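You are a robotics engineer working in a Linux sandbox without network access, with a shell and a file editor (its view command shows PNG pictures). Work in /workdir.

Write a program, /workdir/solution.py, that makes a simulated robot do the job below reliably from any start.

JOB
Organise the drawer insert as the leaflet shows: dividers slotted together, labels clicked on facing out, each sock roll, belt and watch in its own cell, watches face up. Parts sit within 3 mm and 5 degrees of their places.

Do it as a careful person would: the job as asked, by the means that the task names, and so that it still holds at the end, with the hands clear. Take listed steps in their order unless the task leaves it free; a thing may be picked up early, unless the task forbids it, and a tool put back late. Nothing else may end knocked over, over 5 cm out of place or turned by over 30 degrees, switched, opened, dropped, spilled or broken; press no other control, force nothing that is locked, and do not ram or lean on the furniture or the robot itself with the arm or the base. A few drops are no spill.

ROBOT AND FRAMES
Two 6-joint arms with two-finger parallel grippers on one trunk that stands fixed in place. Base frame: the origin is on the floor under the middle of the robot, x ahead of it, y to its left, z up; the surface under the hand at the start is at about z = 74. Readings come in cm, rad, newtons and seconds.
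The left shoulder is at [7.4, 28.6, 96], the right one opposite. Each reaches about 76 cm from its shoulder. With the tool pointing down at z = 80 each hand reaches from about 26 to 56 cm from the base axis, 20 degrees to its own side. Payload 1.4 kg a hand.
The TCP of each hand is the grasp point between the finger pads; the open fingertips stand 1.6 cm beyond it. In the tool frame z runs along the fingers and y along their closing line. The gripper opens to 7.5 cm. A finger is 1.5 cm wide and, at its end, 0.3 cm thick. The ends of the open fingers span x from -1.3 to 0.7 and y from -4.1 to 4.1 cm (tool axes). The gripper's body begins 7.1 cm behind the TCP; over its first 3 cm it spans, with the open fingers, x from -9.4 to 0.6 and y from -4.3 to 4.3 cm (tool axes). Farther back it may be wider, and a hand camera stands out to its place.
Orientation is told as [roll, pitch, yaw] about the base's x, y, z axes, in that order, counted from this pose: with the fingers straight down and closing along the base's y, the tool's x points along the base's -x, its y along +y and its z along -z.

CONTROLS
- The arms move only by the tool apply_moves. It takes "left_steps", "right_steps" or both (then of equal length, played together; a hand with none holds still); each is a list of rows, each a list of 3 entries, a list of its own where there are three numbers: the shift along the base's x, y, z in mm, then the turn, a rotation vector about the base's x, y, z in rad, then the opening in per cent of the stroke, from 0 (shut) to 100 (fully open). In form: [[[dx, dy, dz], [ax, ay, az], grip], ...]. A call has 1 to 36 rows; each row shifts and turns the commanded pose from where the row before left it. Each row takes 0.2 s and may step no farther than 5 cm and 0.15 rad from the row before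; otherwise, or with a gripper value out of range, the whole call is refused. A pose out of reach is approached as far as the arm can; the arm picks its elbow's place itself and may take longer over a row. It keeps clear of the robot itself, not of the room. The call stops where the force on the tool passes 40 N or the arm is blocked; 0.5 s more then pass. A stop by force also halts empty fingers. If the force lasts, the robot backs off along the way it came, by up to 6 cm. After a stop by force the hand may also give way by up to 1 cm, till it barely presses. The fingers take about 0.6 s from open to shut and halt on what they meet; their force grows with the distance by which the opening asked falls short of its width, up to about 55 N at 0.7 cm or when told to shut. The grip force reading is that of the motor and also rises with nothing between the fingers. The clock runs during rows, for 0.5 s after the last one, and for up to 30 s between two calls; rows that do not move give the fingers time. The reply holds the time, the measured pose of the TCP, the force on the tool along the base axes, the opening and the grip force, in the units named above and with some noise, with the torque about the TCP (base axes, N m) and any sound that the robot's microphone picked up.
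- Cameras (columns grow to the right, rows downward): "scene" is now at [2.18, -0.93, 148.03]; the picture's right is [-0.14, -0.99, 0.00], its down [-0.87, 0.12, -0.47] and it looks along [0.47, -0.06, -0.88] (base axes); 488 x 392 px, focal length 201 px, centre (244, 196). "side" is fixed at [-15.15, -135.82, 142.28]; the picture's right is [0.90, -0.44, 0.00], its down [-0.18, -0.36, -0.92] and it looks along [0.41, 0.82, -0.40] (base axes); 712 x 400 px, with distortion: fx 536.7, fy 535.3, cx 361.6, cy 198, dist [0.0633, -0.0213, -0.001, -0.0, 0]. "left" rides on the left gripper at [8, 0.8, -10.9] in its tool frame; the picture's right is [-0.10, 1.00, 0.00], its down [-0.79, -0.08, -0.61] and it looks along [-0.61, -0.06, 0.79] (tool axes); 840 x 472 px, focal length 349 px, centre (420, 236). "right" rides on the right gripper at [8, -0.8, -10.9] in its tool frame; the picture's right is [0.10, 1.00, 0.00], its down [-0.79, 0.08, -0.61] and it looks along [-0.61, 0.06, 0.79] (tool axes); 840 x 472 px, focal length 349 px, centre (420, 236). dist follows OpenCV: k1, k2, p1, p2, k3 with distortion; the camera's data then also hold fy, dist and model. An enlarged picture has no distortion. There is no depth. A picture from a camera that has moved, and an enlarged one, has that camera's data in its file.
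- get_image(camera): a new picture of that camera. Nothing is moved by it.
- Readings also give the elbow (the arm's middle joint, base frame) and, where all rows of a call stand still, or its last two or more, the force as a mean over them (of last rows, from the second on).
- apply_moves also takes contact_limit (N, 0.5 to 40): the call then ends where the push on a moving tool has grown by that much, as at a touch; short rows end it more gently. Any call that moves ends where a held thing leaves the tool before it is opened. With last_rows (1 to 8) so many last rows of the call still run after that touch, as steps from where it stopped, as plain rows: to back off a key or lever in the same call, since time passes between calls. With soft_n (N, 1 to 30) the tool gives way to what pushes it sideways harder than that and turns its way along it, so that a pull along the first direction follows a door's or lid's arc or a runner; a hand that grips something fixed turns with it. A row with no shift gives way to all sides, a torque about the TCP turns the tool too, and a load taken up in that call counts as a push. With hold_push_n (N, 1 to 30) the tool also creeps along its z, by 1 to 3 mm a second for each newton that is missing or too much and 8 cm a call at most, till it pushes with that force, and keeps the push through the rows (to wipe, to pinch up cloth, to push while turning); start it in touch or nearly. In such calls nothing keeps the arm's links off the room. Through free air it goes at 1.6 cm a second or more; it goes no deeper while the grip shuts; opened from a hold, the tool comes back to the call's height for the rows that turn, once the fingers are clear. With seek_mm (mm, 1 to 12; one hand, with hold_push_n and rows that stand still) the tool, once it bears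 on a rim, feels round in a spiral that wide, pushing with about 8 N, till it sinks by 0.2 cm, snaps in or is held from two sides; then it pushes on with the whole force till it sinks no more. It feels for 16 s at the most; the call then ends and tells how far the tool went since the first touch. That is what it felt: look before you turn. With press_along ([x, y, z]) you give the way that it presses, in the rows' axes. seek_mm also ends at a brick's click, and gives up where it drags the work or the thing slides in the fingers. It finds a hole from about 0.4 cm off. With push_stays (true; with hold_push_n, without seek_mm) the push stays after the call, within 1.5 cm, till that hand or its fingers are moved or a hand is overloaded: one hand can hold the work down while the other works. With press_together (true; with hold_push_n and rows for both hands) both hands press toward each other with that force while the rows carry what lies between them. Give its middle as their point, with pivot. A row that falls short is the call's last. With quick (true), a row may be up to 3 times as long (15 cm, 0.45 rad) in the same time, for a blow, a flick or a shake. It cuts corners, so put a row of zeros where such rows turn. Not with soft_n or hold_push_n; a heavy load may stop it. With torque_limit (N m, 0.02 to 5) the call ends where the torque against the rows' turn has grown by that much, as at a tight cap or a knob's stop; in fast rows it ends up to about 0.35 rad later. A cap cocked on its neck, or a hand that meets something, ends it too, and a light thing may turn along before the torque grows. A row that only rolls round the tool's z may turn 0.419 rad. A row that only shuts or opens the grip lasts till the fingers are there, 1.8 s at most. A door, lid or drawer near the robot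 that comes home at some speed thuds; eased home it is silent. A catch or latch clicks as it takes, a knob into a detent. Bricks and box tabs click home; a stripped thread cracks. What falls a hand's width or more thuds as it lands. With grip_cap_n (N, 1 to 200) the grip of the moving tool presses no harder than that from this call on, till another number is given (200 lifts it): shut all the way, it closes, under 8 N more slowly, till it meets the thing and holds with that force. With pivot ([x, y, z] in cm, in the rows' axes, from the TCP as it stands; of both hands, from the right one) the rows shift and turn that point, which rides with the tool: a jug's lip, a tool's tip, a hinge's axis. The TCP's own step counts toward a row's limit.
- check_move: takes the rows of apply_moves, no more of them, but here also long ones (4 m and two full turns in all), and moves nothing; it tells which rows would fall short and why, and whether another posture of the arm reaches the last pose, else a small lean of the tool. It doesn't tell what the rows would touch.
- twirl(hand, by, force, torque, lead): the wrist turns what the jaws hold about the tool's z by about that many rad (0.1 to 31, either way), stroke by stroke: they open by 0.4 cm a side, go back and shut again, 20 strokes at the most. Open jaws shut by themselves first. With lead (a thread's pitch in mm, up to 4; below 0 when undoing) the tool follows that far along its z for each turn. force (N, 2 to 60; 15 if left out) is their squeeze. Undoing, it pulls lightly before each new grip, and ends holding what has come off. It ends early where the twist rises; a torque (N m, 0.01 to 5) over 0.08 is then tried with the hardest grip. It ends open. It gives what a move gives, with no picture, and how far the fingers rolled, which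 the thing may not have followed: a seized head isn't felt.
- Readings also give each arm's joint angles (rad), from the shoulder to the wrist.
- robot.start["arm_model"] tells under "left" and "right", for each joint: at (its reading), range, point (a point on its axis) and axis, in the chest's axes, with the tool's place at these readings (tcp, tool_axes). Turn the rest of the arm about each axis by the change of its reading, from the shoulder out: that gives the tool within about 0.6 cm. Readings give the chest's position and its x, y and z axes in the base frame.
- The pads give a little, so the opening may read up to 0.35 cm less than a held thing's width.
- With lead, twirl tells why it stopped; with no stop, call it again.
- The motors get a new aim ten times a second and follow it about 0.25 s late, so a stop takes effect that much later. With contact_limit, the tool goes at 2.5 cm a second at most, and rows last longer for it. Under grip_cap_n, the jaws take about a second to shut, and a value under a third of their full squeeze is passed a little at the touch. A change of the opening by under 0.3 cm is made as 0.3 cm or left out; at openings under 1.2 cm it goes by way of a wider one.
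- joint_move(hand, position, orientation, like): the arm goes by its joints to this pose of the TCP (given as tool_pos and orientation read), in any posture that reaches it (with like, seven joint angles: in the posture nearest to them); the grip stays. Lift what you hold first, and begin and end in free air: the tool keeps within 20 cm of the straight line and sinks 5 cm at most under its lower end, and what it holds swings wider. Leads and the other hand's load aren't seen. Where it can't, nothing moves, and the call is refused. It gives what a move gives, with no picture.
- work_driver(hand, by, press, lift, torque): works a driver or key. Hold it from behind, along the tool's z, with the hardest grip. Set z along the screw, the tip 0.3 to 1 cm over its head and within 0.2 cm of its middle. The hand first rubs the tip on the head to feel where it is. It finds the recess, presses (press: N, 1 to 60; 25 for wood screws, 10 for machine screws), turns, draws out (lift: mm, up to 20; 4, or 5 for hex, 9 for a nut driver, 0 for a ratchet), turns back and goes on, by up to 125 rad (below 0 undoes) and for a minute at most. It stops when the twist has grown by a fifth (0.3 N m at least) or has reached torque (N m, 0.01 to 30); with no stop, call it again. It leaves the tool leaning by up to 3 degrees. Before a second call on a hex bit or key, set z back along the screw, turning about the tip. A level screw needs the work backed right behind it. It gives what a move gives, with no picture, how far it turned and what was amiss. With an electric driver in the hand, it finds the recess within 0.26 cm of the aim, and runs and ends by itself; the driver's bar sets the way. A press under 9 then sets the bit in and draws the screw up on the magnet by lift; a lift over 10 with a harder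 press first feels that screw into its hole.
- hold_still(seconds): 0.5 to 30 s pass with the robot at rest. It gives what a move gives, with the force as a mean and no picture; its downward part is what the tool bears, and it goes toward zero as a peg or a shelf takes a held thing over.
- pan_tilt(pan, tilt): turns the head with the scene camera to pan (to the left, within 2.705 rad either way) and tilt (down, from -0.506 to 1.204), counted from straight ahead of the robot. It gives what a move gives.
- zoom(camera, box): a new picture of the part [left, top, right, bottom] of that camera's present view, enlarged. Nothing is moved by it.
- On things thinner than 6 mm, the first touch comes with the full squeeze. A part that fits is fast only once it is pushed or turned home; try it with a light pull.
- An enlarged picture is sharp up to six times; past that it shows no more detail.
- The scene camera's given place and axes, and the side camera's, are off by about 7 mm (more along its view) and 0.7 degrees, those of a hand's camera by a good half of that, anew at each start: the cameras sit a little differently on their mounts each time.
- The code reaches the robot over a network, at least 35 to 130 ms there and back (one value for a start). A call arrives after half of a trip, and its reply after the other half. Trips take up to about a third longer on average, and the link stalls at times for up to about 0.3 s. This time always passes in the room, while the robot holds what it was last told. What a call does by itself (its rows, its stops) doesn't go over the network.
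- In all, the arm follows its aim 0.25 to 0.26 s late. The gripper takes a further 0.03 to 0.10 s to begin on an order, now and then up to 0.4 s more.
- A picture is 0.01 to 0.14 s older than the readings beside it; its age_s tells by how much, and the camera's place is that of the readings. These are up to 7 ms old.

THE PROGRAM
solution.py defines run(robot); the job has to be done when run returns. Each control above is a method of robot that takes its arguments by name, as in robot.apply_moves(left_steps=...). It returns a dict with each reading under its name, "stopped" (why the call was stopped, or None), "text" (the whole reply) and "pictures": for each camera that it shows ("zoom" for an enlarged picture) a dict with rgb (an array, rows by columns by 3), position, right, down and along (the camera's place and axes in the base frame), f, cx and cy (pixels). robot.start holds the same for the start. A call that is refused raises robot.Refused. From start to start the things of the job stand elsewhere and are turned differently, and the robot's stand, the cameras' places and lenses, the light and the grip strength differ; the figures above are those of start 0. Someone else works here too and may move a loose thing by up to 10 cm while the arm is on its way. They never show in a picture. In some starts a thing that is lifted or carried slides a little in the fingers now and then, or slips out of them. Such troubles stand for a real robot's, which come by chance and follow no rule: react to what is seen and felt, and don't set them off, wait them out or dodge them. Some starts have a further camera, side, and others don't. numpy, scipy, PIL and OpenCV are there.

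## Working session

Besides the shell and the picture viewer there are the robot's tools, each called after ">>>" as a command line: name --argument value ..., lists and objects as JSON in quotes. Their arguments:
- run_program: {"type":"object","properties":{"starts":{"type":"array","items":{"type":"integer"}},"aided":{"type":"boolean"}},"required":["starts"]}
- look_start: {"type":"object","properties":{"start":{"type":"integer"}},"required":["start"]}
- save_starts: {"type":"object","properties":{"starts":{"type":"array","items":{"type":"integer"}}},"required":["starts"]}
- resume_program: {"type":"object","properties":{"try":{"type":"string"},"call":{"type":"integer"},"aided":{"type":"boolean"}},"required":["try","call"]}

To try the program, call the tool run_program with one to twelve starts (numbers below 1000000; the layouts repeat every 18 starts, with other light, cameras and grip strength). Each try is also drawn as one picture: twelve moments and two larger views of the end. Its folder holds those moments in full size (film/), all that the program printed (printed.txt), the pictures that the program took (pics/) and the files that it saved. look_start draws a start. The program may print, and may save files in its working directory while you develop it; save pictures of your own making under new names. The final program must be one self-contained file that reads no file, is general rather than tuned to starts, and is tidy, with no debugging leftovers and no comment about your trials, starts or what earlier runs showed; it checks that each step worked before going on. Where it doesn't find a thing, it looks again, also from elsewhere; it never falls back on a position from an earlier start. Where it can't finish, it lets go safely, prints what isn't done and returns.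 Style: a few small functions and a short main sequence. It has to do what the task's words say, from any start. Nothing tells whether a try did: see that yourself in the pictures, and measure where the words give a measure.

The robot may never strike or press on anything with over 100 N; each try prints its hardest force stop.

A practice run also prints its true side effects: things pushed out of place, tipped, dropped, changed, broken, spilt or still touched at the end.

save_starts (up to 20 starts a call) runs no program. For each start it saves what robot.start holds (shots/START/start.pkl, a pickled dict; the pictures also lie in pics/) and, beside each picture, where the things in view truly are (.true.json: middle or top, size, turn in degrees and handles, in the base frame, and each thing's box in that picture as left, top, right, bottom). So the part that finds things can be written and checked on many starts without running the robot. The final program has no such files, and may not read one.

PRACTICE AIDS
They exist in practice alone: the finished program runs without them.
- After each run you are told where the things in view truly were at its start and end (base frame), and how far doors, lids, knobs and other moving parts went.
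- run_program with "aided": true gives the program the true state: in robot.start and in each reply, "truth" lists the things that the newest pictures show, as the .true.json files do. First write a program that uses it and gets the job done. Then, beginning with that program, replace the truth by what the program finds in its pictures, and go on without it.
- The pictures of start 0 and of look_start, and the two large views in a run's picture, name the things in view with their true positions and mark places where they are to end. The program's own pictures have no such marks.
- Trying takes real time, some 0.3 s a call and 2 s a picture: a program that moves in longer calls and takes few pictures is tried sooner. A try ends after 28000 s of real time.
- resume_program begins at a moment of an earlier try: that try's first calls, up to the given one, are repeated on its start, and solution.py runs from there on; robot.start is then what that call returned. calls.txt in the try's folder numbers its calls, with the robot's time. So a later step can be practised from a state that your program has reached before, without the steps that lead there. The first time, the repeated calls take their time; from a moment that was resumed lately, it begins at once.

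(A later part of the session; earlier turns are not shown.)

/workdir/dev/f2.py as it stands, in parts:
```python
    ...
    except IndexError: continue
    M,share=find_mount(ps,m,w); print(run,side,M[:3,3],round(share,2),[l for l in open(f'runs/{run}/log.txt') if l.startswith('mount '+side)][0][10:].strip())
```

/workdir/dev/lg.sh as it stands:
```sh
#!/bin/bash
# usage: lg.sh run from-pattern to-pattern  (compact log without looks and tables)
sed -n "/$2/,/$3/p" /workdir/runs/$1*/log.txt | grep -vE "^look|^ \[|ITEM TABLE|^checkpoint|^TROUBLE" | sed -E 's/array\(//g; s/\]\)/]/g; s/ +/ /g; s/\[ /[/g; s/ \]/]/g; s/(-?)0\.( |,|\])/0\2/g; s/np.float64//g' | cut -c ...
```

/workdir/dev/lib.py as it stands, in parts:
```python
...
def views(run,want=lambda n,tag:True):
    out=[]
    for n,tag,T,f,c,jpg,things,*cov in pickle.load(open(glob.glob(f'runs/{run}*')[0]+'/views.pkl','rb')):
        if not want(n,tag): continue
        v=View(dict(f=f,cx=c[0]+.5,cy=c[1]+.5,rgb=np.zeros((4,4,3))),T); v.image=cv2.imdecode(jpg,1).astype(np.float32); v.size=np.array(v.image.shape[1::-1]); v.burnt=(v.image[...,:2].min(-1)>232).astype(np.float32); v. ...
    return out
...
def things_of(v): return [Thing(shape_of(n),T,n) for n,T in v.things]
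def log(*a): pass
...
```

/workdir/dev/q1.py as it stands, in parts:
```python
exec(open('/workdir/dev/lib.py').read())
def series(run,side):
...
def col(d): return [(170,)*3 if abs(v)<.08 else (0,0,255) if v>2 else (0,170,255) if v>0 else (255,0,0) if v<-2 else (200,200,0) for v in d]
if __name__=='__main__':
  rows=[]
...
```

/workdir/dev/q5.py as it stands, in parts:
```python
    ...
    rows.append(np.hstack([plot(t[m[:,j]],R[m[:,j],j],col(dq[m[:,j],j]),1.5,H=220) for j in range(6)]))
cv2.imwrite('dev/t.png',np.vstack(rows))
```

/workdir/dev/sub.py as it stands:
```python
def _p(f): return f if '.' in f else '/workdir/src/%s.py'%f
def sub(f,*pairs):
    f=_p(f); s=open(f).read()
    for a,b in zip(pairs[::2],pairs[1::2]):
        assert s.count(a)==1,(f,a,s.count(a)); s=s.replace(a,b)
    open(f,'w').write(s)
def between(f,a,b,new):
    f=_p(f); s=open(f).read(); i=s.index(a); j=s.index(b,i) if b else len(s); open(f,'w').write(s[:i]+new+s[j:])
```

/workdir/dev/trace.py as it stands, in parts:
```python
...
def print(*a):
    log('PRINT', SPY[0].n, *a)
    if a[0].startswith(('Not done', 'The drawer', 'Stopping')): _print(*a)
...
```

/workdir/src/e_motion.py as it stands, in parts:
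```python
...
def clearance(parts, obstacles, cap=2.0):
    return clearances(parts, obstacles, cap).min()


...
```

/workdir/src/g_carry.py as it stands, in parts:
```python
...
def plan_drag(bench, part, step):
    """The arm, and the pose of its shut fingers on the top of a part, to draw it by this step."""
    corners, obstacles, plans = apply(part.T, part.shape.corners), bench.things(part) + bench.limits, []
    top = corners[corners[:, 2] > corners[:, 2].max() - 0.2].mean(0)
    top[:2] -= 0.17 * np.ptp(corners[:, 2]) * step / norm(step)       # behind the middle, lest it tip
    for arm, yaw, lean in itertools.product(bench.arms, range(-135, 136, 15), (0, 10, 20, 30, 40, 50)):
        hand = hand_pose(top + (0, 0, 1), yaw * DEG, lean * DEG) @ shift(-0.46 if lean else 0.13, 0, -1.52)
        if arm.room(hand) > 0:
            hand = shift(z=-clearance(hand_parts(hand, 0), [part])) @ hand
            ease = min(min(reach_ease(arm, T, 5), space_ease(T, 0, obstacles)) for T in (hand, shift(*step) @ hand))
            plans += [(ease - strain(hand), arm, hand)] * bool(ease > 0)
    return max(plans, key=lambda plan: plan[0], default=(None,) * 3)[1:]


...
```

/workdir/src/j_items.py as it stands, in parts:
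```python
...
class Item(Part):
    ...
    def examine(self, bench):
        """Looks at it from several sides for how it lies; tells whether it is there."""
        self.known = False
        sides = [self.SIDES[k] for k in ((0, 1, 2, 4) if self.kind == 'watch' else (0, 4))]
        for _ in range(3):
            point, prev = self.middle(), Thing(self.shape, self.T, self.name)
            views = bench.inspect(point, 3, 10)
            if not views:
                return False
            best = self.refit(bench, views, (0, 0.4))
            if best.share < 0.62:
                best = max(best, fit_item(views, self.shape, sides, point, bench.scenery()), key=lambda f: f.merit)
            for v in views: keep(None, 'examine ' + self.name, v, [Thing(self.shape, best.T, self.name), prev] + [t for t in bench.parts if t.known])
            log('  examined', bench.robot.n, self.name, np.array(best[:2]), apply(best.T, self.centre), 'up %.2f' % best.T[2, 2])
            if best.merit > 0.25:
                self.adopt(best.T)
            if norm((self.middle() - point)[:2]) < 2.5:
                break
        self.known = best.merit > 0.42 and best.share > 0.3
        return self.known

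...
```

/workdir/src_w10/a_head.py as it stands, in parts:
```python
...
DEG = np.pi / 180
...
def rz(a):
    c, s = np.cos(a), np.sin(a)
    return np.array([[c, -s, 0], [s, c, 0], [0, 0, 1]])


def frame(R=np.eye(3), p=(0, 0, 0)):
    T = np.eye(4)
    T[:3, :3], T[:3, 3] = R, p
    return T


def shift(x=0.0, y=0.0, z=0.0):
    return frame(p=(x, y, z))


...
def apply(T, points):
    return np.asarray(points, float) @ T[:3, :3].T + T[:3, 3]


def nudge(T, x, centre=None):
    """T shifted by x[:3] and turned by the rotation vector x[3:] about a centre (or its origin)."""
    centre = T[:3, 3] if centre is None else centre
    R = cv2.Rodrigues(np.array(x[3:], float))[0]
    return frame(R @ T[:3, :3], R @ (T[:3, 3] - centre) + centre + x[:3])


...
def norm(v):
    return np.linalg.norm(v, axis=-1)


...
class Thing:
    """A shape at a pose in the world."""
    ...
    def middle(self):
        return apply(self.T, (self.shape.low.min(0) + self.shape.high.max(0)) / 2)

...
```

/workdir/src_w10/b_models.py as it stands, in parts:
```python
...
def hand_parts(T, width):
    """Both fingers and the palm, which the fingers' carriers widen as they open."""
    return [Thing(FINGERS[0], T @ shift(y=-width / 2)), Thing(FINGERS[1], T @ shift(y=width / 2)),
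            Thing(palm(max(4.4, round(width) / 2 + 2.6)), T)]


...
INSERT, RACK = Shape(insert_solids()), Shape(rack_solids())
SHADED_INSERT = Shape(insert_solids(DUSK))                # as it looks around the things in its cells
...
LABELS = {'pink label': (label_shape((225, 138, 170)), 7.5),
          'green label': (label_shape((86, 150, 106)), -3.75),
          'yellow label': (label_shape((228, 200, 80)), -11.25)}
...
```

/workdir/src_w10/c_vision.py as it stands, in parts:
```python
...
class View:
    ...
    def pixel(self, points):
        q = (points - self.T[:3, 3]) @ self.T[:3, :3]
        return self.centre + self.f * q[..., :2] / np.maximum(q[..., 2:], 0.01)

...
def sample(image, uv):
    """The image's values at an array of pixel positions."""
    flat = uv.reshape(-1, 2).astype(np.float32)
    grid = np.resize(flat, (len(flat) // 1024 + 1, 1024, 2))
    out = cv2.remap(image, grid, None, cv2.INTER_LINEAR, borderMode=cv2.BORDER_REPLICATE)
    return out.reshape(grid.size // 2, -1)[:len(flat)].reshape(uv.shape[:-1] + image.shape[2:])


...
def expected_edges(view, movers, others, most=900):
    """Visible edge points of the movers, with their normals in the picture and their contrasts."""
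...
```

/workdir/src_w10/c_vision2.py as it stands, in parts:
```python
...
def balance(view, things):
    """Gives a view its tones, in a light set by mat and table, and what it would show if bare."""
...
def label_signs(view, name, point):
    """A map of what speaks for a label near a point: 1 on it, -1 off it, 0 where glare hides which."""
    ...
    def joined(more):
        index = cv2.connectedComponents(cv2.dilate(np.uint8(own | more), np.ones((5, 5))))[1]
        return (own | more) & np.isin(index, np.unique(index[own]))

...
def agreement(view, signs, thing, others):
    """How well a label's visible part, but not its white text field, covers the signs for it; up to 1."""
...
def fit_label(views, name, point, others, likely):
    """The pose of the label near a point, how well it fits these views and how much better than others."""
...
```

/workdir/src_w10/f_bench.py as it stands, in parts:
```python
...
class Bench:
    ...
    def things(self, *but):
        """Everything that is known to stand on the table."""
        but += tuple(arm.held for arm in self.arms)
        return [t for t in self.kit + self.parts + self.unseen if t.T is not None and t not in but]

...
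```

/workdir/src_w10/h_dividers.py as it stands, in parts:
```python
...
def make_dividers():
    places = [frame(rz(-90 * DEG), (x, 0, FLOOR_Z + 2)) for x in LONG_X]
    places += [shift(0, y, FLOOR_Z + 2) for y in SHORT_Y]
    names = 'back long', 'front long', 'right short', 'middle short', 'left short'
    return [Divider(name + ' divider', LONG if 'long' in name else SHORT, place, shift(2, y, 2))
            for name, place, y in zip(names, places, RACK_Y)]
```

```bash
cd /workdir && cat > /tmp/e.py <<'EOF'
exec(open('/workdir/dev/sub.py').read())
sub('g_carry',"""            hand = shift(z=-clearance(hand_parts(hand, 0), [part])) @ hand
""","""            for _ in range(3):
                hand = shift(z=-clearance(hand_parts(hand, 0), [part])) @ hand
""")
EOF
python /tmp/e.py; dev/lg.sh 031_start93 "MOVE green" "MOVE yellow" 170 | grep -v "insert 0\|confirm" | head -75
```

```text
MOVE green label 344 left 4.4 from [-15.29 40.25 0.79] [yaw 38 lean -21] to [8.3 15.5 6.7] [yaw -90 lean 60] hang_label t 693.6
 picked 359 width 4.32 of 4.4 force 59.3 [0.25 0.23 0.1]
 measure green label (0.41, [0.01, 0.1 , 0.05], [1.7, -0.4, 0]) (0.44, [-0.01, 0.77, 0.92], [-40.9, 0 , -0.5])
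 straddle [-0.06 -0.22 1.84] [-0.63 -0.99 0.02]
PRINT 379 green label: it does not go over the wall; trying again
 measure green label (0.44, [-0.07, -0.2 , 0.02], [5. , -0.2, -0.5]) (0.43, [-0.13, 0.66, -0.8], [-28.7, 0.2, 0.6])
 straddle [-0.17 -0.21 1.77] [-0.93 -0.3 0.56]
PRINT 404 green label: it does not go over the wall; trying again
 measure green label (0.39, [-0.02, 0.08, -0.04], [5.4, -0.2, -0.8]) (0.42, [-0.21, -0.13, 0.45], [29.9, 0.4, 1.1])
 straddle [0.12 -0.13 0.17] [-0.39 -0.15 0.15]
 fit_label 0.97
 fit_label 0.77
 located green label 0.59 0.18 ([8.62, 17.38, 0.79], [0.02, -0.02, 1.], [-0.02, 1. , 0.02])
MOVE green label 452 left 4.4 from [8.62 17.38 0.79] [yaw 91 lean -29] to [-8.3 15.5 6.7] [yaw -90 lean 60] hang_label t 934.6
 picked 469 width 4.38 of 4.4 force 59.1 [0.01 -0.07 0.08]
 measure green label (0.47, [0 , -0.09, 0.3], [4.7, -4.4, -0.6]) (0.36, [0.03, 0.02, 0.25], [2.5, -3.9, 0])
 straddle [0.1 -0.43 1.64] [-3.43 1.13 1.73]
PRINT 490 green label: it does not go over the wall; trying again
 measure green label (0.51, [-0.01, -0.13, 0.06], [4.5, 0.2, -0.8]) (0.37, [0.07, 1.59, -0.56], [-4.4, 0.5, -0.4])
 straddle [0.48 -0.66 1.76] [-5.03 2.11 3.87]
PRINT 515 green label: it does not go over the wall; trying again
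 measure green label (0.47, [-0.01, -0.11, -0.06], [2.7, 0.1, 0.5]) (0.37, [-0.01, -0.11, -0.06], [2.8, 0.1, 0.4])
PRINT 520 green label: a pose is out of reach of the left arm; trying again
PRINT 520 green label: a pose is out of reach of the left arm
 measure green label (0.41, [0.04, 0 , 0.15], [10.3, 0.2, -0.3]) (0.37, [0 , -0.7 , 0.52], [38.4, 3.9, -0.9])
 set down [0.03 -0.09 -0.01] [-0.45 0.03 -0.03]
 room 0.32
 fit_label 1.54
 located green label 0.78 0.16 ([8.59, 16.68, 0.89], [0.01, 0 , 1.], [-0.04, 1. , 0])
MOVE green label 556 left 4.4 from [8.59 16.68 0.89] [yaw -88 lean 37] to [-7.7 14.14 6.7] [yaw 88 lean -52] hang_label t 1130.5
 picked 575 width 4.32 of 4.4 force 58.7 [0.02 0.07 0.22]
 measure green label (0.55, [0.02, 0.13, -0.24], [-1.6, 0.8, -0.5]) (0.46, [0.02, 0.13, -0.24], [-1.6, 0.8, -0.5])
 straddle [0.19 -0.19 1.15] [-2.43 -0.14 0.42]
PRINT 601 green label: it does not go over the wall; trying again
 measure green label (0.6, [-0.02, -0.08, 0.08], [4.7, 0 , -0.1]) (0.5, [-0.02, -0.08, 0.08], [4.8, 0 , -0.1])
 straddle [0.21 -0.25 1.16] [-2.46 -0.13 0.71]
PRINT 621 green label: it does not go over the wall; trying again
 measure green label (0.59, [0 , 0.02, 0.02], [1.4, -0.1, 0]) (0.49, [0 , 0 , -0.1], [2.3, 0.2, 0.1])
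 straddle [0.33 -0.22 1.16] [-2.94 -0.32 1.16]
PRINT 642 green label: it does not go over the wall; trying again
 measure green label (0.59, [0 , 0 , -0.01], [0 , 0 , 0.2]) (0.49, [0 , 0 , -0.01], [-0.1, 0.1, 0.1])
 straddle [0.28 -0.21 1.14] [-2.47 -0.27 1.25]
PRINT 667 green label: it does not go over the wall
 measure green label (0.56, [-0.06, 0.08, -0.05], [-1.1, -0.6, 0.1]) (0.52, [-0.11, -0.31, -0.47], [27.4, 1. , -0.7])
 set down [0.24 0 0.05] [-0.08 -0.57 -0.11]
 room 0.48
 fit_label 1.5
 fit_label 1.45
 located green label 0.73 0.04 ([8.4 , 16.39, 0.86], [0 , -0.01, -1.], [-0.1 , 1. , -0.01])
MOVE green label 717 left 4.4 from [8.4 16.39 0.86] [yaw -84 lean 45] to [0.65 13.63 6.7] [yaw -92 lean -45] hang_label t 1423.2
 picked 737 width 4.32 of 4.4 force 58.3 [-0.13 0.01 -0.08]
 measure green label (0.73, [-0.02, -0.12, 0.82], [-1.3, 0 , -0.1]) (0.86, [0.01, 0.21, -0.24], [1.9, 0 , 0.1])
 straddle [0.03 0.1 -0.12] [-0.23 -0.43 0.19]
 fit_label 2.03
 located green label 0.95 1.17 ([0.63, 13.65, 5.99], [0.03, 1. , -0.01], [0.02, 0.01, 1.])
MOVE green label 762 left 1.68 from [0.63 13.65 5.99] [yaw -2 lean -1] to [-12.6 -5.12 6.] [yaw -92 lean -0] click_label t 1503.8
 picked 786 width 1.63 of 1.68 force 59.0 [-0.08 -0.02 -0.06]
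 measure green label (0.53, [-0.09, -0.07, 0.1], [-1. , -0.8, -0.2]) (0.48, [-0.09, 0.21, 0.04], [-2.2, -1.3, -0.8])
 straddle [0.03 0.14 -0.02] [0.02 0.1 0.08]
 press 5 [-0.06 -0.1 0.05] [-0.35 0.37 0.15] [2.1, -2.9, 7.4] 
# 803 apply_moves ['snap']
 press 11 [-0.06 -0.06 -0.17] [-0.13 0.19 0.25] [-1.0, -0.3, 11.4] snap
 leads yellow label [(2, [1., 40])]
 fit_label 1.82
 located yellow label 0.88 0.22 ([1.98, 41.22, 2.39], [1. , 0 , -0.01], [0.01, -0.01, 1.])
MOVE yellow label 818 left 1.68 from [1.98 41.22 2.39] [yaw -90 lean -1] to [-12.89 -12.61 6.] [yaw -92 lean -0] click_label t 1605.1
```

```bash
cd /workdir && dev/lg.sh 031_start93 "leads green" "picked" 200 | head -12; sed -n '/^def label_blobs/,$p' src/c_vision2.py; cat > dev/v1.py <<'EOF'
exec(open('/workdir/dev/lib.py').read())
run,a,b,name=sys.argv[1],int(sys.argv[2]),int(sys.argv[3]),sys.argv[4]; R=float(sys.argv[5]) if len(sys.argv)>5 else 4.5
ims=[]
for v in views(run,lambda n,t:a<=n<=b and t not in('look','insert','items')):
    th=[t for t in things_of(v) if t.name==name][:1]
    if not th: continue
    c=v.pixel(th[0].middle()); r=v.f*R/norm(th[0].middle()-v.T[:3,3]); sc=150/r
    M=np.array([[sc,0,150-sc*c[0]],[0,sc,120-sc*c[1]]]); im=cv2.warpAffine((255*(v.image/255)**.75).astype(np.uint8),M,(300,240),flags=cv2.INTER_CUBIC)
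    for u in v.pixel(expected_edges(v,th,[],300)[0])@M[:,:2].T+M[:,2]: cv2.circle(im,tuple(int(x) for x in np.round(u*16)),11,(255,0,0),-1,cv2.LINE_AA,4)
    cv2.putText(im,'%d %s'%(v.n,v.tag[:8]),(3,14),0,.5,(255,255,0)); ims.append(im)
ims=ims[:16]; ims+=[ims[0]*0]*(-len(ims)%4); cv2.imwrite('dev/t.png',np.vstack([np.hstack(ims[i:i+4]) for i in range(0,len(ims),4)])[...,::-1])
EOF
python dev/v1.py 031_start93 300 372 "green label"
```

```text
 leads green label [(16, [-16., 40]), (2, [22., -23.])]
 fit_label 1.6
 located green label 0.66 0.63 ([-15.29, 40.25, 0.79], [-0.24, 0 , 0.97], [0.75, 0.63, 0.19])
MOVE green label 344 left 4.4 from [-15.29 40.25 0.79] [yaw 38 lean -21] to [8.3 15.5 6.7] [yaw -90 lean 60] hang_label t 693.6
 confirm 0.93 [-0.01 0.02 0.1] [-0.1 -0.23 0.29]
 picked 359 width 4.32 of 4.4 force 59.3 [0.25 0.23 0.1]
def label_blobs(view, name):
    """The patches of a label's colour that may be it: each one's area, place and pixels."""
    a, b, glare = view.tones[..., 1], view.tones[..., 2], view.image[..., 0] > 240
    mask = {'pink label': (a + b > 0.25) & (a > 0.12) & (a < 1.0) & (b < 0.55) & (b > -0.03),
            'green label': (a + b < -0.3) & (a < -0.04) & (b < 0.3 * a),
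            'yellow label': (b + 1.2 * a.clip(0.02, 0.15) + 0.18 * glare < -0.27)
            & (b < -1.5 * a) & (a > -0.08)}[name]
    mask = cv2.medianBlur(mask.astype(np.uint8), 3)
    _, index, stats, _ = cv2.connectedComponentsWithStats(cv2.dilate(mask, np.ones((3, 3))))
    blobs = []
    for k in 1 + np.argsort(-stats[1:, cv2.CC_STAT_AREA])[:8]:
        uv = np.argwhere((index == k) & (mask > 0))[:, ::-1]
        depth = np.median(sample(view.known, uv / 4)[:, 3]) - 1
        blobs.append((len(uv) * (depth / view.f) ** 2, view.T[:3, 3] + depth * view.ray(uv.mean(0)), uv))
    return [blob for blob in blobs if 1.2 < blob[0] < 28]


def label_signs(view, name, point):
    """A map of what speaks for a label near a point: 1 on it, -1 off it, 0 where glare hides which."""
    near = 4 * view.f / norm(point - view.T[:3, 3])
    own = np.zeros(view.burnt.shape, bool)
    for *_, uv in label_blobs(view, name):
        own[uv[:, 1], uv[:, 0]] = norm(uv.mean(0) - view.pixel(point)) < near

    def joined(more):
        index = cv2.connectedComponents(cv2.dilate(np.uint8(own | more), np.ones((5, 5))))[1]
        return (own | more) & np.isin(index, np.unique(index[own]))

    burnt = (view.burnt > 0) & (view.image[..., 2] > (0 if 'yellow' in name else 230))
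    mat = cv2.erode(np.uint8(norm(view.known[..., :3] - tones(MAT)) < 0.01), np.ones((3, 3)))
    mat = np.kron(mat, np.ones((4, 4)))[:len(own), :own.shape[1]] > 0
    own = joined(burnt & mat)
    return own * np.float32(1) + joined(burnt) - 1


def agreement(view, signs, thing, others):
    """How well a label's visible part, but not its white text field, covers the signs for it; up to 1."""
    outline = view.pixel(apply(thing.T, thing.shape.corners)).clip(0, view.size)
    uv = mesh(*[np.arange(low, high + 1, 2) for low, high in zip(outline.min(0), outline.max(0))])
    _, colour, index = cast(view, [thing] + others, uv)
    weight = (index == 0) * np.where(np.ptp(colour, axis=1) < 0.15, -1, 4)
    return sample(signs, uv) @ weight / max((signs > 0).sum(), weight.sum() / 2)


def fit_label(views, name, point, others, likely):
    """The pose of the label near a point, how well it fits these views and how much better than others."""
    shape, ways = LABELS[name][0], rounded(1, 1, 2, 24)
    seen = {view: label_signs(view, name, point) for view in views}
    views = [view for view in views if seen[view].max() > 0]
    if len(views) < 2:
        return None, 0.0, 0.0
    corners = shape.corners[ConvexHull(shape.corners).vertices]
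    inner, outer = [np.array([(np.argwhere(seen[view] >= sign)[:, ::-1] @ ways.T).max(0) + 0.5
                              for view in views]) for sign in (1, 0)]

    def misses(x, T):
        points = apply(nudge(T, x), corners)
        far = np.array([(view.pixel(points) @ ways.T).max(0) for view in views])
        over = 0.1 * (far - inner) + 0.9 * np.minimum(far - inner, 0) + 0.5 * (far - outer).clip(0)
        return np.r_[over.ravel(), 30 * np.minimum(points[:, 2] - ground(points, -0.3), 0)]

    guesses = []
    for R in Rotation.create_group('O').as_matrix():
        best = least_squares(misses, np.zeros(6), loss='soft_l1', max_nfev=25, args=[frame(R, point)])
        T = nudge(frame(R, point), best.x)
        if all(norm(gap(T, other)[3:]) > 0.3 for _, other in guesses):
            guesses.append((best.cost, T))
    guesses, results = [T for _, T in sorted(guesses, key=lambda g: g[0])[:6]], []
    for T, afar in itertools.product(guesses + [likely] * (likely is not None), (False, True)):
        label = Thing(shape, T)
        if afar:
            match(views, [label], others, spread(0.2, 8), label.middle())
        share = fit(views, [label], others, spread(0.1, 3), label.middle())[0]
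        covered = np.mean([agreement(view, seen[view], label, others) for view in views])
        afloat = max(0, abs(clearance([label], others)) - 0.1)
        results.append((share + covered - afloat - 0.04 * afar + 0.15 * (T is likely), share, label.T))
    score, share, T = max(results, key=lambda r: r[0])
    log('   fit_label', round(score, 2))
    return T, share, score - max([0] + [r[0] for r in results if norm(gap(r[2], T)[3:]) > 0.5])
```

View /workdir/dev/t.png

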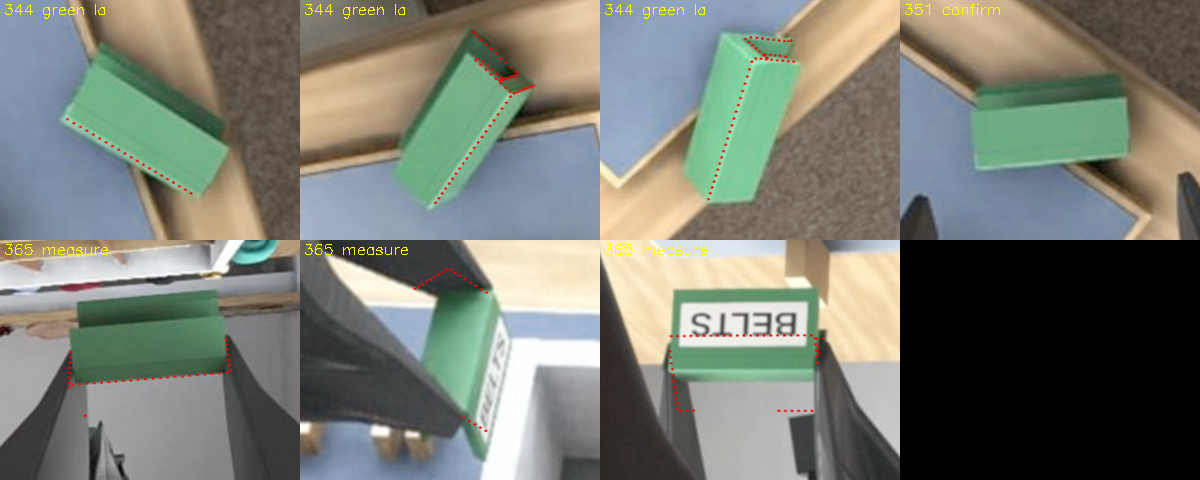

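```bash
cd /workdir && sed -n '/^def expected_edges/,/^def search/p' src/c_vision.py; sed -n '25,29p' src/c_vision2.py; cat > dev/v2.py <<'EOF'
exec(open('/workdir/dev/lib.py').read())
import re
def cases(run):
    L=[l for l in open(f'runs/{run}/log.txt') if l.startswith('  measure') and 'label' in l]
    V=views(run,lambda n,t:t in('measure',)); G={}
    for v in V:
        if 'label' in v.things[0][0]: G.setdefault(v.n,[]).append(v)
    for l,(n,vs) in zip(L,G.items()):
        x=np.array(re.findall(r'-?\d+\.\d*(?:e-?\d+)?',l.replace('float64','')),float).reshape(-1,7); x[:,4:]*=DEG
        name,T=vs[0].things[0]; k=x[:,0].argmax(); T0=nudge(T,-x[k,1:])
        yield n,name,vs,T0,[(r[0],nudge(T0,r[1:])) for r in x]
D=make_dividers()
SC=[Thing(SHADED_INSERT),Thing(RACK)]+[Thing(d.shape,d.place) for d in D]
if __name__=='__main__':
  for run in sorted(glob.glob('runs/'+sys.argv[1]+'*')):
    run=run[5:]; out=[]
    for n,name,vs,T0,res in cases(run):
        sh=LABELS[name][0]; vs=[balance(v,SC+[Thing(sh,T0)]) for v in vs]; S=[label_signs(v,name,Thing(sh,T0).middle()) for v in vs]
        ag=lambda T:[agreement(v,s,Thing(sh,T),SC) for v,s in zip(vs,S) if s.max()>0]
        a=[ag(T) for _,T in res]
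        out.append('%d%s %.2f(%s)'%(n,name[0],res[0][0],' '.join('%.1f'%x for x in a[0]))+(' FAR %.2f(%s)'%(res[1][0],' '.join('%.1f'%x for x in a[1])) if len(res)>1 and res[1][0]>res[0][0] else ''))
    print(run[9:],'; '.join(out),flush=True)
EOF
timeout 550 python dev/v2.py 031
```

```text
def expected_edges(view, movers, others, most=900):
    """Visible edge points of the movers, with their normals in the picture and their contrasts."""
    points = np.vstack([apply(t.T, t.shape.points) for t in movers])
    dirs = np.vstack([t.shape.dirs @ t.T[:3, :3].T for t in movers])
    sharp = np.concatenate([t.shape.sharp for t in movers])
    keep = np.flatnonzero(view.shows(view.pixel(points)))
    keep = RNG.permutation(keep)[:4 * most]
    depth = (points[keep] - view.T[:3, 3]) @ view.T[:3, 2]
    keep = keep[cast(view, movers + others, view.pixel(points[keep]))[0] > depth - 0.04]
    points, uv = points[keep], view.pixel(points[keep])
    along = view.pixel(points + 0.01 * dirs[keep]) - uv
    normal = along[:, ::-1] * [1, -1] / (norm(along)[:, None] + 1e-9)
    _, colour, index = cast(view, movers + others, np.vstack([uv + 1.2 * normal, uv - 1.2 * normal]))
    contrast, (near, far) = colour[:len(uv)] - colour[len(uv):], index.reshape(2, -1)
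    real = (sharp[keep] | (near != far)) & (near >= 0) & (far >= 0)
    keep = np.flatnonzero(real & (norm(contrast) > 0.3))[:most]
    return points[keep], normal[keep], contrast[keep] / norm(contrast[keep])[:, None]


def measure_edges(view, points, normal, contrast, reach):
    """Where the picture has such an edge within reach pixels of each point, and how clearly."""
    uv, steps = view.pixel(points), np.arange(-reach - 1.5, reach + 1.6, 0.5)
    line = uv[:, None] + steps[:, None] * normal[:, None]
    side = normal[:, None, ::-1] * [1, -1]
    profile = sum(sample(view.image, line + s * side) for s in (-1.3, 0, 1.3)) / 3
    level = cv2.blur(profile, (9, 1)) if len(uv) else profile
    slope = ((profile[:, 2:] - profile[:, :-2]) / (level.mean(1, keepdims=True) + 12)
             * contrast[:, None]).sum(2)
    peak = (slope[:, 1:-1] >= slope[:, :-2]) & (slope[:, 1:-1] > slope[:, 2:])
    score = peak * np.sqrt(slope[:, 1:-1].clip(0, 0.5)) * np.exp(-(steps[2:-2] / reach) ** 2)
    i, k = np.arange(len(uv)), score.argmax(1) + 1
    a, b, c = slope[i, k - 1], slope[i, k], slope[i, k + 1]
    offset = steps[k + 1] + 0.25 * np.clip((a - c) / np.minimum(a - 2 * b + c, -1e-6), -1, 1)
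    return uv + offset[:, None] * normal, np.clip((b - 0.025) / 0.07, 0, 1) * (score.max(1) > 0)


def pixel_rates(view, points, normal, centre):
    """How fast each point moves along its normal in the picture as its thing is nudged."""
    q = (points - view.T[:3, 3]) @ view.T[:3, :3]
    g = np.c_[normal, -(normal * q[:, :2]).sum(1) / q[:, 2]] * view.f / q[:, 2:]
    g = g @ view.T[:3, :3].T
    return np.c_[g, np.cross(points - centre, g)]


def fit(views, movers, others, doubt, centre=None):
    """Moves things as one body, within the doubt, till their edges meet those in the pictures.

    Returns the share of the expected edges that were found, and the information on the pose.
    """
    start = [t.T for t in movers]
    centre = start[0][:3, 3] if centre is None else centre
    x, share, info = np.zeros(6), 0.0, np.zeros((6, 6))
    for stage in (2.5, 1.2, 0.5, 0.0):
        seen = []
        for view in views:
            points, normal, contrast = expected_edges(view, movers, others)
            if len(points) > 5:
                blur = np.median(norm(pixel_rates(view, points, normal, centre) @ doubt))
                reach = round(np.clip(stage * blur, 2, 2 + 4 * stage))
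                seen.append((view, apply(start[0] @ inv(movers[0].T), points), normal, reach,
                             *measure_edges(view, points, normal, contrast, reach)))
        if not seen:
            break
        for _ in range(4):
            move = nudge(np.eye(4), doubt @ x, centre)
            info, pull, found = np.zeros((6, 6)), np.zeros(6), np.zeros(2)
            for view, points, normal, reach, edge, clear in seen:
                points = apply(move, points)
                miss = ((edge - view.pixel(points)) * normal).sum(1)
                J = pixel_rates(view, points, normal, apply(move, centre))
                w = clear / (1 + (miss / (0.3 * reach)) ** 2) * min(1, 60 / len(miss)) / 0.4 ** 2
                info, pull = info + (J.T * w) @ J, pull + J.T @ (w * miss)
                hit = clear * (abs(miss) < 1.2)
                blind = np.prod([sample(view.burnt, view.pixel(points) + s * normal) for s in (-3, 3)], 0)
                found += hit.sum(), np.maximum(hit, 1 - 0.7 * blind).sum()
            x += np.linalg.solve(doubt.T @ info @ doubt + np.eye(6), doubt.T @ pull - x)
        share = found[0] / found[1]
        for thing, T in zip(movers, start):
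            thing.T = nudge(T, doubt @ x, centre)
    return share, info


def anneal(score, size, count=500, rounds=8):
    """The vector, of about unit spread, with the best score; score rates many at once."""
    X = RNG.normal(size=(4 * count, size))
    for k in range(rounds):
        best = X[np.argsort(0.0015 * (X ** 2).sum(1) - score(X))[:count // 20]]
        a, b, c = best[RNG.integers(len(best), size=(3, count))]
        X = np.vstack([best, a + 0.5 * (b - c) + RNG.normal(size=a.shape) * 0.3 * 0.65 ** k])
    return best[0]


def match(views, movers, others, doubt, centre):
    """Moves things as one body, from far off, till their edges lie near those in the pictures."""
    for flank, part in ((9, 1.0), (4, 0.3)):
        seen = [(view, np.log(cv2.GaussianBlur(view.image, (0, 0), flank / 2) + 12),
                 *expected_edges(view, movers, others, 300 // len(views))) for view in views]
        seen = [entry for entry in seen if len(entry[2]) >= 20]
        if not seen:
            return

        def score(X):
            x, steps = X @ doubt.T * part, []
            R = Rotation.from_rotvec(x[:, 3:]).as_matrix().transpose(0, 2, 1)
            for view, image, points, normal, contrast in seen:
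                uv = view.pixel((points - centre) @ R + centre + x[:, None, :3])
                step = sample(image, uv + flank / 2 * normal) - sample(image, uv - flank / 2 * normal)
                steps.append(np.einsum('ijk,jk->ij', step, contrast))
            return np.tanh(np.hstack(steps) / 0.4).mean(1)

        x = doubt @ anneal(score, 6) * part
        for thing in movers:
            thing.T = nudge(thing.T, x, centre)


def search(view, movers, others, doubt, centre, enough=0.75, tries=4):
    level = (view.T[2, 3] - TABLE_Z) / np.maximum(-view.ray(uv)[:, 2], 0.05)
    known = np.c_[tones(paint), np.minimum(depth, level)]
    view.known = known.reshape(-1, (view.size[0] + 3) // 4, 4).astype(np.float32)
    return view

84 323p 0.61(0.8 0.8 0.8); 358p 0.82(0.9 0.9 0.8); 392p 0.58(0.8 0.3 0.8); 437g 0.78(0.8 0.7 0.8); 476g 0.79(0.9 0.9 1.0); 510g 0.58(0.8 0.3 0.7); 565y 0.58(0.8 0.6 0.5); 599y 0.84(0.8 1.1); 635y 0.72(0.8 0.7)
85 264p 0.87(0.9 0.9 0.9); 275p 0.39(0.9 0.2 -0.6) FAR 0.73(0.9 0.9 1.0); 307p 0.85(0.8 0.6); 348g 0.89(0.9 0.8); 375g 0.85(0.9 0.9 1.0); 405g 0.65(0.9 -0.2 0.5); 450y 0.67(0.9 0.5)
86 294p 0.93(0.9 0.9 1.0); 324p 0.73(0.8 0.5); 364g 0.60(0.9 0.8 0.8); 404g 0.71(0.9 0.9 1.0); 438g 0.67(0.9 0.5); 480y 0.67(0.9 0.7)
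87 
88 259p 0.70(0.9 0.1); 287p 0.55(0.9 0.8 0.7) FAR 0.80(0.9 0.9 1.0); 319p 0.78(0.9 0.0 0.2); 360g 0.79(0.9 0.8); 397g 0.51(0.9 0.7 0.2) FAR 0.85(0.9 0.9 1.0); 430g 0.62(0.9 0.0 0.6); 476y 0.78(0.4 0.8); 515y 0.96(0.9 0.9 1.0); 551y 0.72(0.6)
89 279p 0.70(0.8 0.6 0.9); 312p 0.55(0.9 -0.3 1.0); 348p 0.62(0.9 0.8 0.3); 377p 0.89(0.9 0.4 0.9); 408p 0.77(0.7 0.6); 449g 0.75(0.9 0.8 1.0); 484g 0.57(0.9 0.6); 533y 0.81(0.8 0.3 1.0); 584y 0.76(0.5 0.7)
90 275p 0.57(0.8 0.8 0.8); 313p 0.86(0.9 0.3 0.9); 347p 0.68(0.0 0.6); 390g 0.40(0.9 0.7 0.2) FAR 0.69(0.9 0.9 0.4); 422g 0.47(0.5 0.2); 467y 0.66(0.9 0.9 0.2); 505y 0.87(0.8 0.2 1.0); 539y 0.58(0.5 0.5)
91 363g 0.83(0.9 0.8 1.0); 389g 0.60(0.9 -0.0); 437y 0.95(0.8 -0.1 0.9); 465y 0.74(0.8 0.7)
92 255p 0.82(0.9 0.9 1.0); 282p 0.70(0.8 0.6); 319g 0.75(0.9 0.9 0.7); 354g 0.90(0.8 0.9 1.0); 383g 0.62(0.8 0.3); 428y 0.71(0.8 0.7)
93 255p 0.54(0.8 0.7 0.9); 288p 0.82(0.9 0.9 0.9); 320p 0.62(0.9 0.1); 365g 0.41(0.7 0.7 0.2) FAR 0.44(0.2 -0.3 -0.6); 385g 0.44(0.1 -0.2); 410g 0.39(0.2 -0.2) FAR 0.42(0.0 -0.4); 477g 0.47(-0.6 0.6 0.1); 496g 0.51(-0.7 0.6 0.1); 520g 0.47(-0.8 0.7 0.1); 526g 0.41(-0.2 -0.5); 582g 0.55(0.8 0.5 0.3); 608g 0.60(0.8 0.7 0.2); 627g 0.59(0.7 0.7 0.2); 648g 0.59(0.8 0.6 0.2); 673g 0.56(0.8 -1.4); 743g 0.73(0.8) FAR 0.86(0.9); 792g 0.53(0.9 0.5); 838y 0.55(0.5 0.7)
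94 255p 0.56(0.8 0.9 1.0) FAR 0.59(0.9 0.8 0.9); 288p 0.62(0.0 0.6); 327g 0.57(0.9 0.8 0.9); 355g 0.53(-0.5 -0.0); 400y 0.57(0.8 0.7 -0.1); 441y 0.71(0.8 0.4 1.0); 506y 0.47(0.5 0.6)
95 270p 0.65(0.9 0.8 0.8); 304p 0.78(0.7 0.6); 347g 0.55(0.9 0.7); 381g 0.85(0.9 0.9 1.1); 418g 0.64(0.9 -0.1); 482y 0.48(0.7 0.4); 517y 0.77(0.8 0.8 1.0); 560y 0.78(0.6 0.7)
```

```bash
cd /workdir && sed -i 's/expected_edges(v,th,\[\],300)/expected_edges(v,th,[Thing(Shape([(box((-99,99),(-99,99),(80,81)),(20,20,90))],500),v.T)],400)/' dev/v1.py && sed -i "s/t not in('look','insert','items')/t not in('look','insert','items') and (len(sys.argv)<7 or sys.argv[6] in t)/" dev/v1.py && python dev/v1.py 031_start93 430 720 "green label" 4.5 green
```

```text
(no output)
```

View /workdir/dev/t.png

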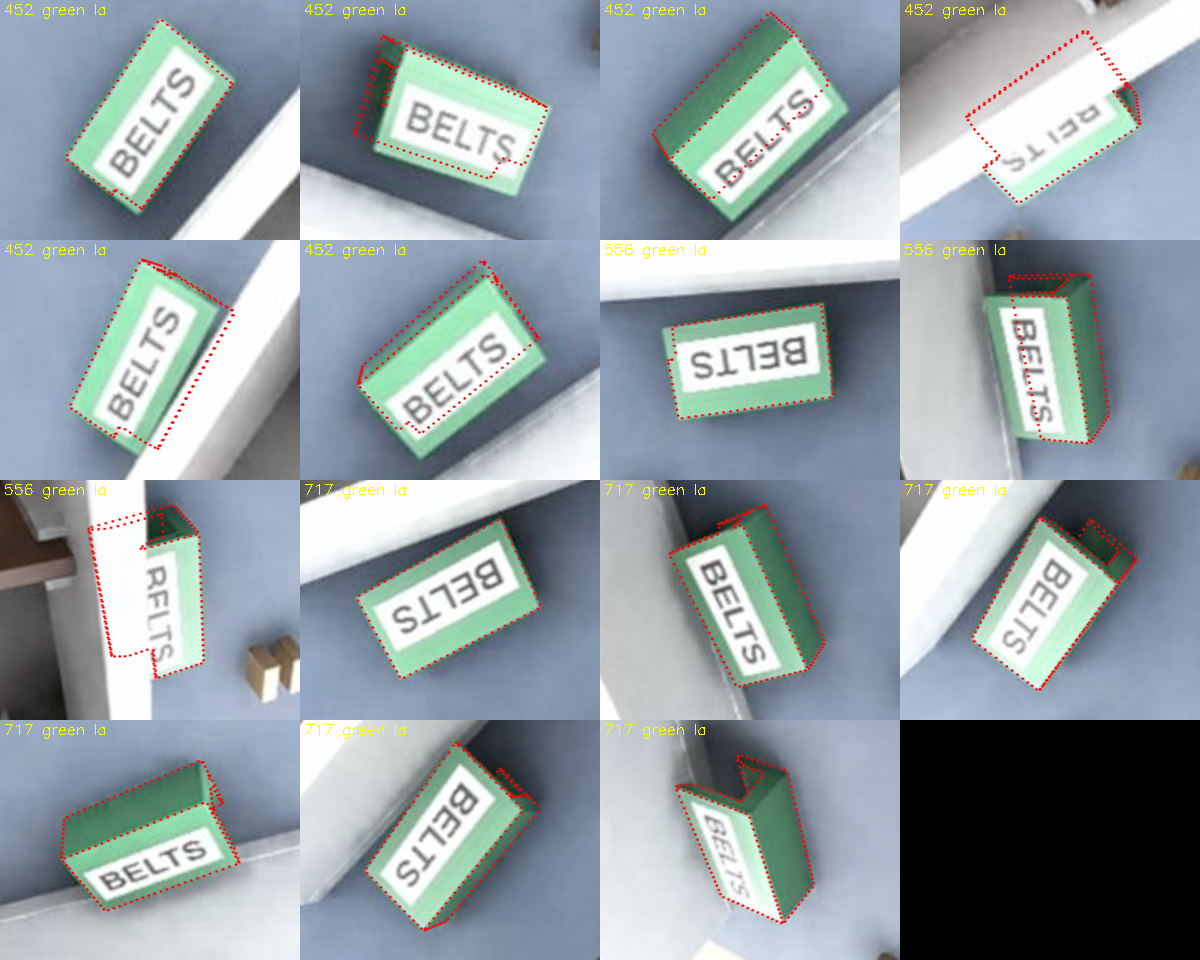

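```bash
cd /workdir && cat > dev/v3.py <<'EOF'
__name__='x'; exec(open('/workdir/dev/v2.py').read())
old={}; exec(open('/workdir/src_w10/c_vision2.py').read(),dict(globals()),old); old_signs=old['label_signs']
def events(run):
    G={}
    for v in views(run,lambda n,t:t.endswith('label')): G.setdefault((v.n,v.tag),[]).append(v)
    return [(n,name,vs,vs[0].things[0][1]) for (n,name),vs in G.items() if vs[0].things]
if len(sys.argv)>1 and sys.argv[1][0]=='0':
  for run in sorted(sum((glob.glob('runs/'+a+'*') for a in sys.argv[1:]),[])):
    run=run[5:]; out=[]; m=[]
    for n,name,vs,T in events(run):
        sh=LABELS[name][0]; vs=[balance(v,SC) for v in vs]; r=[]
        for f in (old_signs,label_signs):
            S=[f(v,name,Thing(sh,T).middle()) for v in vs]
            r+=[np.mean([agreement(v,s,Thing(sh,U),SC) for v,s in zip(vs,S) if s.max()>0]) for U in (T,T@frame(rz(np.pi)))]
        m.append(r[2]-r[3])
        if abs(r[0]-r[1]-r[2]+r[3])>0.05 or m[-1]<0.05: out.append('%d%s %.2f/%.2f>%.2f/%.2f'%(n,name[0],*r))
    print(run[9:],len(m),'; '.join(out),flush=True)
EOF
cat > /tmp/e.py <<'EOF'
exec(open('/workdir/dev/sub.py').read())
sub('c_vision2',"""    own = joined(burnt & mat)
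""","""    blank = cv2.morphologyEx(np.uint8(burnt), cv2.MORPH_OPEN, np.ones((int(near / 8) | 1,) * 2))
    own = joined((blank > 0) & mat)                 # glare on a plain face, but not the lettered field
""")
EOF
python /tmp/e.py; timeout 550 python dev/v3.py 031 027
```

```text
36 0 
37 0 
38 0 
39 0 
41 0 
43 0 
44 0 
45 0 
47 0 
48 0 
51 0 
53 0 
84 9 
85 6 
86 6 
87 0 
88 9 
89 9 298p 0.85/0.64>0.90/0.62
90 8 
91 6 
92 6 370g 0.91/0.88>0.91/0.88
93 9 452g 0.34/0.34>0.29/0.41; 556g 0.36/0.43>0.36/0.43
94 7 
95 9 
```

```bash
cd /workdir && sed -n 1,10p src/c_vision2.py; cat > dev/v4.py <<'EOF'
import sys; A=sys.argv[1:]; sys.argv=sys.argv[:1]; exec(open('/workdir/dev/v3.py').read())
ims=[]
for n,name,vs,T in events(A[0]):
    if str(n) not in A[1:]: continue
    for v in vs[:3]:
        v=balance(v,SC); p=Thing(LABELS[name][0],T).middle(); s=label_signs(v,name,p)
        c=v.pixel(p); sc=100/(v.f*3.5/norm(p-v.T[:3,3])); M=np.array([[sc,0,100-sc*c[0]],[0,sc,90-sc*c[1]]])
        ims.append(np.vstack([cv2.warpAffine(x.clip(0,255).astype(np.uint8),M,(200,180)) for x in (v.image,np.dstack([s*120+128]*3))]))
        u=v.pixel(apply(T,[[0.84*np.sign(T[2,0]),y,.2] for y in (-1,0,1)])); print(sample(v.image,u).mean(0),sample(v.tones,u).mean(0))
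cv2.imwrite('dev/t.png',np.hstack(ims)[...,::-1])
EOF
python dev/v4.py 031_start93 452 556
```

```text
# ---------------------------------------------------------------- finding things by their colours

Fit = namedtuple('Fit', 'merit share T')


def tones(colour):
    """Log brightness, log red over green and log blue over green."""
    return np.log(np.add(colour, 12.0)) @ np.array([[1, 3, 0], [1, -3, -3], [1, 0, 3]]) / 3


[133.07 222.86 166.95] [ 4.61 -0.52 -0.32]
[171.66 244.7  197.7 ] [ 4.8  -0.48 -0.35]
[128.16 221.74 160.6 ] [ 4.6  -0.55 -0.35]
[119.99 194.99 147.06] [ 4.67 -0.44 -0.26]
[148.78 214.44 170.26] [ 4.69 -0.35 -0.25]
[185.9  241.98 207.48] [ 4.72 -0.4  -0.23]
```

View /workdir/dev/t.png

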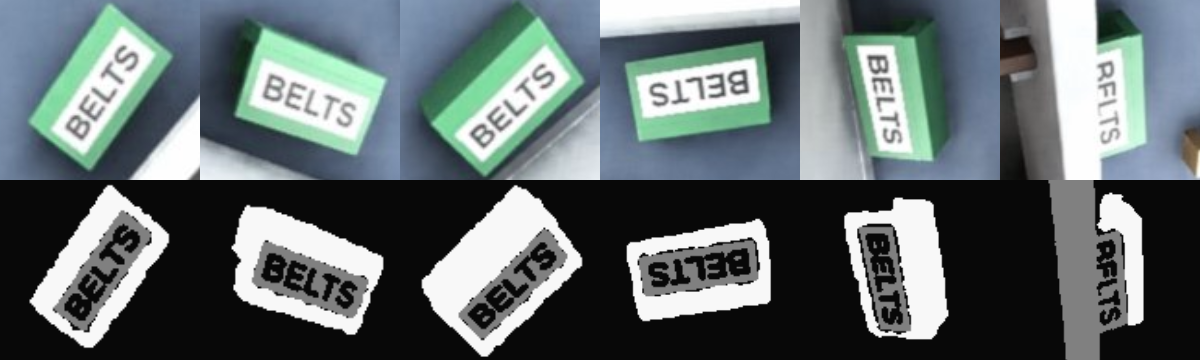

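```bash
cd /workdir && cat > dev/v5.py <<'EOF'
import sys; A=sys.argv[1:]; sys.argv=sys.argv[:1]; exec(open('/workdir/dev/v3.py').read())
src=open('src/c_vision2.py').read(); src=src[src.index('def fit_label'):].replace("        results.append(","        print('%.2f %.2f %.2f'%(share,covered,afloat),label.T[:3,3],label.T[:3,0],label.T[:3,2])\n        results.append(")
exec(src)
for n,name,vs,T in events(A[0]):
    if str(n) not in A[1:]: continue
    vs=[balance(v,SC) for v in vs]; print(fit_label(vs,name,Thing(LABELS[name][0],T).middle(),SC,None)[1:])
EOF
python dev/v5.py 031_start93 452 556; grep -n "insert\|^MOVE green" runs/031_start93/log.txt | sed -n 9,30p | cut -c1-70
```

```text
0.60 0.43 0.39 [ 8.62 17.27  0.85] [-0.01 -0.12 -0.99] [-0.02  0.99 -0.12]
0.61 0.39 0.39 [ 8.6  17.41  0.76] [-0.02  0.06 -1.  ] [-0.02  1.    0.06]
0.44 0.27 0.40 [ 8.63 16.2   2.01] [0.02 0.29 0.96] [ 0.03 -0.96  0.29]
0.37 0.10 0.39 [ 8.88 16.31  2.86] [0.11 0.47 0.88] [ 0.06 -0.88  0.47]
0.52 0.27 0.39 [ 8.63 16.97  0.97] [-0.01  0.88  0.48] [-0.01  0.48 -0.88]
0.49 0.19 0.40 [ 8.63 16.94  1.28] [0.01 0.65 0.76] [-0.02  0.76 -0.65]
0.46 0.29 0.40 [ 8.62 16.02  1.89] [0.01 0.1  1.  ] [ 0.02 -1.    0.1 ]
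0.61 0.24 0.40 [ 8.66 15.77  2.14] [-0.   -0.13  0.99] [ 0.02 -0.99 -0.13]
0.60 0.03 0.39 [ 8.67 15.97  1.94] [ 0.   -0.74 -0.67] [ 0.02 -0.67  0.74]
0.53 0.09 0.40 [ 8.68 15.7   1.85] [ 0.   -0.48 -0.88] [ 0.02 -0.88  0.48]
0.72 0.20 0.38 [ 8.66 15.73  1.19] [ 0.   -0.18 -0.98] [ 0.02 -0.98  0.18]
0.70 0.20 0.38 [ 8.67 15.8   0.97] [ 0.   -0.07 -1.  ] [ 0.02 -1.    0.07]
(np.float64(0.6002542498287934), np.float64(0.09870132472925652))
0.72 0.44 0.40 [ 8.58 16.72  0.95] [-0.01  0.   -1.  ] [-0.04  1.    0.  ]
0.59 0.36 0.40 [ 8.6  16.85  0.86] [-0.02  0.18 -0.98] [-0.03  0.98  0.18]
0.48 0.03 0.40 [ 8.56 15.71  1.9 ] [ 0.07 -0.89 -0.44] [-0.05 -0.45  0.89]
0.43 0.03 0.40 [ 8.46 15.76  2.71] [ 0.07 -0.93 -0.36] [-0.1  -0.37  0.92]
0.56 0.43 0.40 [ 8.62 16.36  0.72] [-0.03  0.9   0.43] [-0.04  0.43 -0.9 ]
0.55 0.34 0.40 [ 8.56 16.4   0.63] [-0.01  1.    0.04] [-0.05  0.04 -1.  ]
0.35 0.27 0.40 [ 8.73 15.72  2.  ] [0.   0.57 0.82] [ 0.12 -0.82  0.56]
0.34 0.25 0.40 [ 8.57 15.74  1.83] [-0.15  0.74  0.66] [-0.02 -0.67  0.74]
0.51 0.38 0.40 [ 8.65 15.29  1.33] [ 0.03 -0.05  1.  ] [ 0.04 -1.   -0.05]
0.58 0.17 0.40 [ 8.59 15.12  1.22] [ 0.06 -0.62  0.78] [-0.04 -0.79 -0.62]
0.47 0.03 0.39 [ 8.66 15.24  1.42] [-0.01 -0.63 -0.78] [ 0.03 -0.78  0.63]
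0.76 0.21 0.35 [ 8.65 15.3   0.8 ] [-0.01  0.1  -0.99] [ 0.04 -0.99 -0.1 ]
(np.float64(0.720524785194213), np.float64(0.16929672512021465))
134:  insert 0.86 [ 0.    0.01 -0.09]
139:  insert 0.83 [ 0.02  0.01 -0.1 ]
144:  insert 0.85 [ 0.07 -0.01 -0.2 ]
160:MOVE green label 452 left 4.4 from [ 8.62 17.38  0.79] [yaw 91 lea
164:  insert 0.84 [-0.   -1.67 -2.21]
169:  insert 0.83 [ 0.02 -0.1   0.02]
174:  insert 0.85 [ 0.03 -0.18 -0.  ]
189:MOVE green label 556 left 4.4 from [ 8.59 16.68  0.89] [yaw -88 le
193:  insert 0.85 [ 0.03 -0.18  0.01]
198:  insert 0.84 [ 0.04 -0.19 -0.02]
203:  insert 0.83 [ 0.01 -0.02  0.03]
208:  insert 0.82 [ 0.01 -0.07  0.04]
230:MOVE green label 717 left 4.4 from [ 8.4  16.39  0.86] [yaw -84 le
234:  insert 0.84 [ 0.02 -0.1   0.04]
243:MOVE green label 762 left 1.68 from [ 0.63 13.65  5.99] [yaw -2 le
247:  insert 0.87 [ 0.03 -0.09  0.06]
266:  insert 0.77 [ 0.08 -0.04  0.05]
274:  insert 0.85 [ 0.03 -0.   -0.06]
325:  insert 0.83 [ 0.03 -0.   -0.08]
340:  insert 0.86 [ 0.03 -0.01 -0.05]
356:  insert 0.83 [ 0.03 -0.   -0.07]
372:  insert 0.93 [ 0.03 -0.03 -0.19]
```

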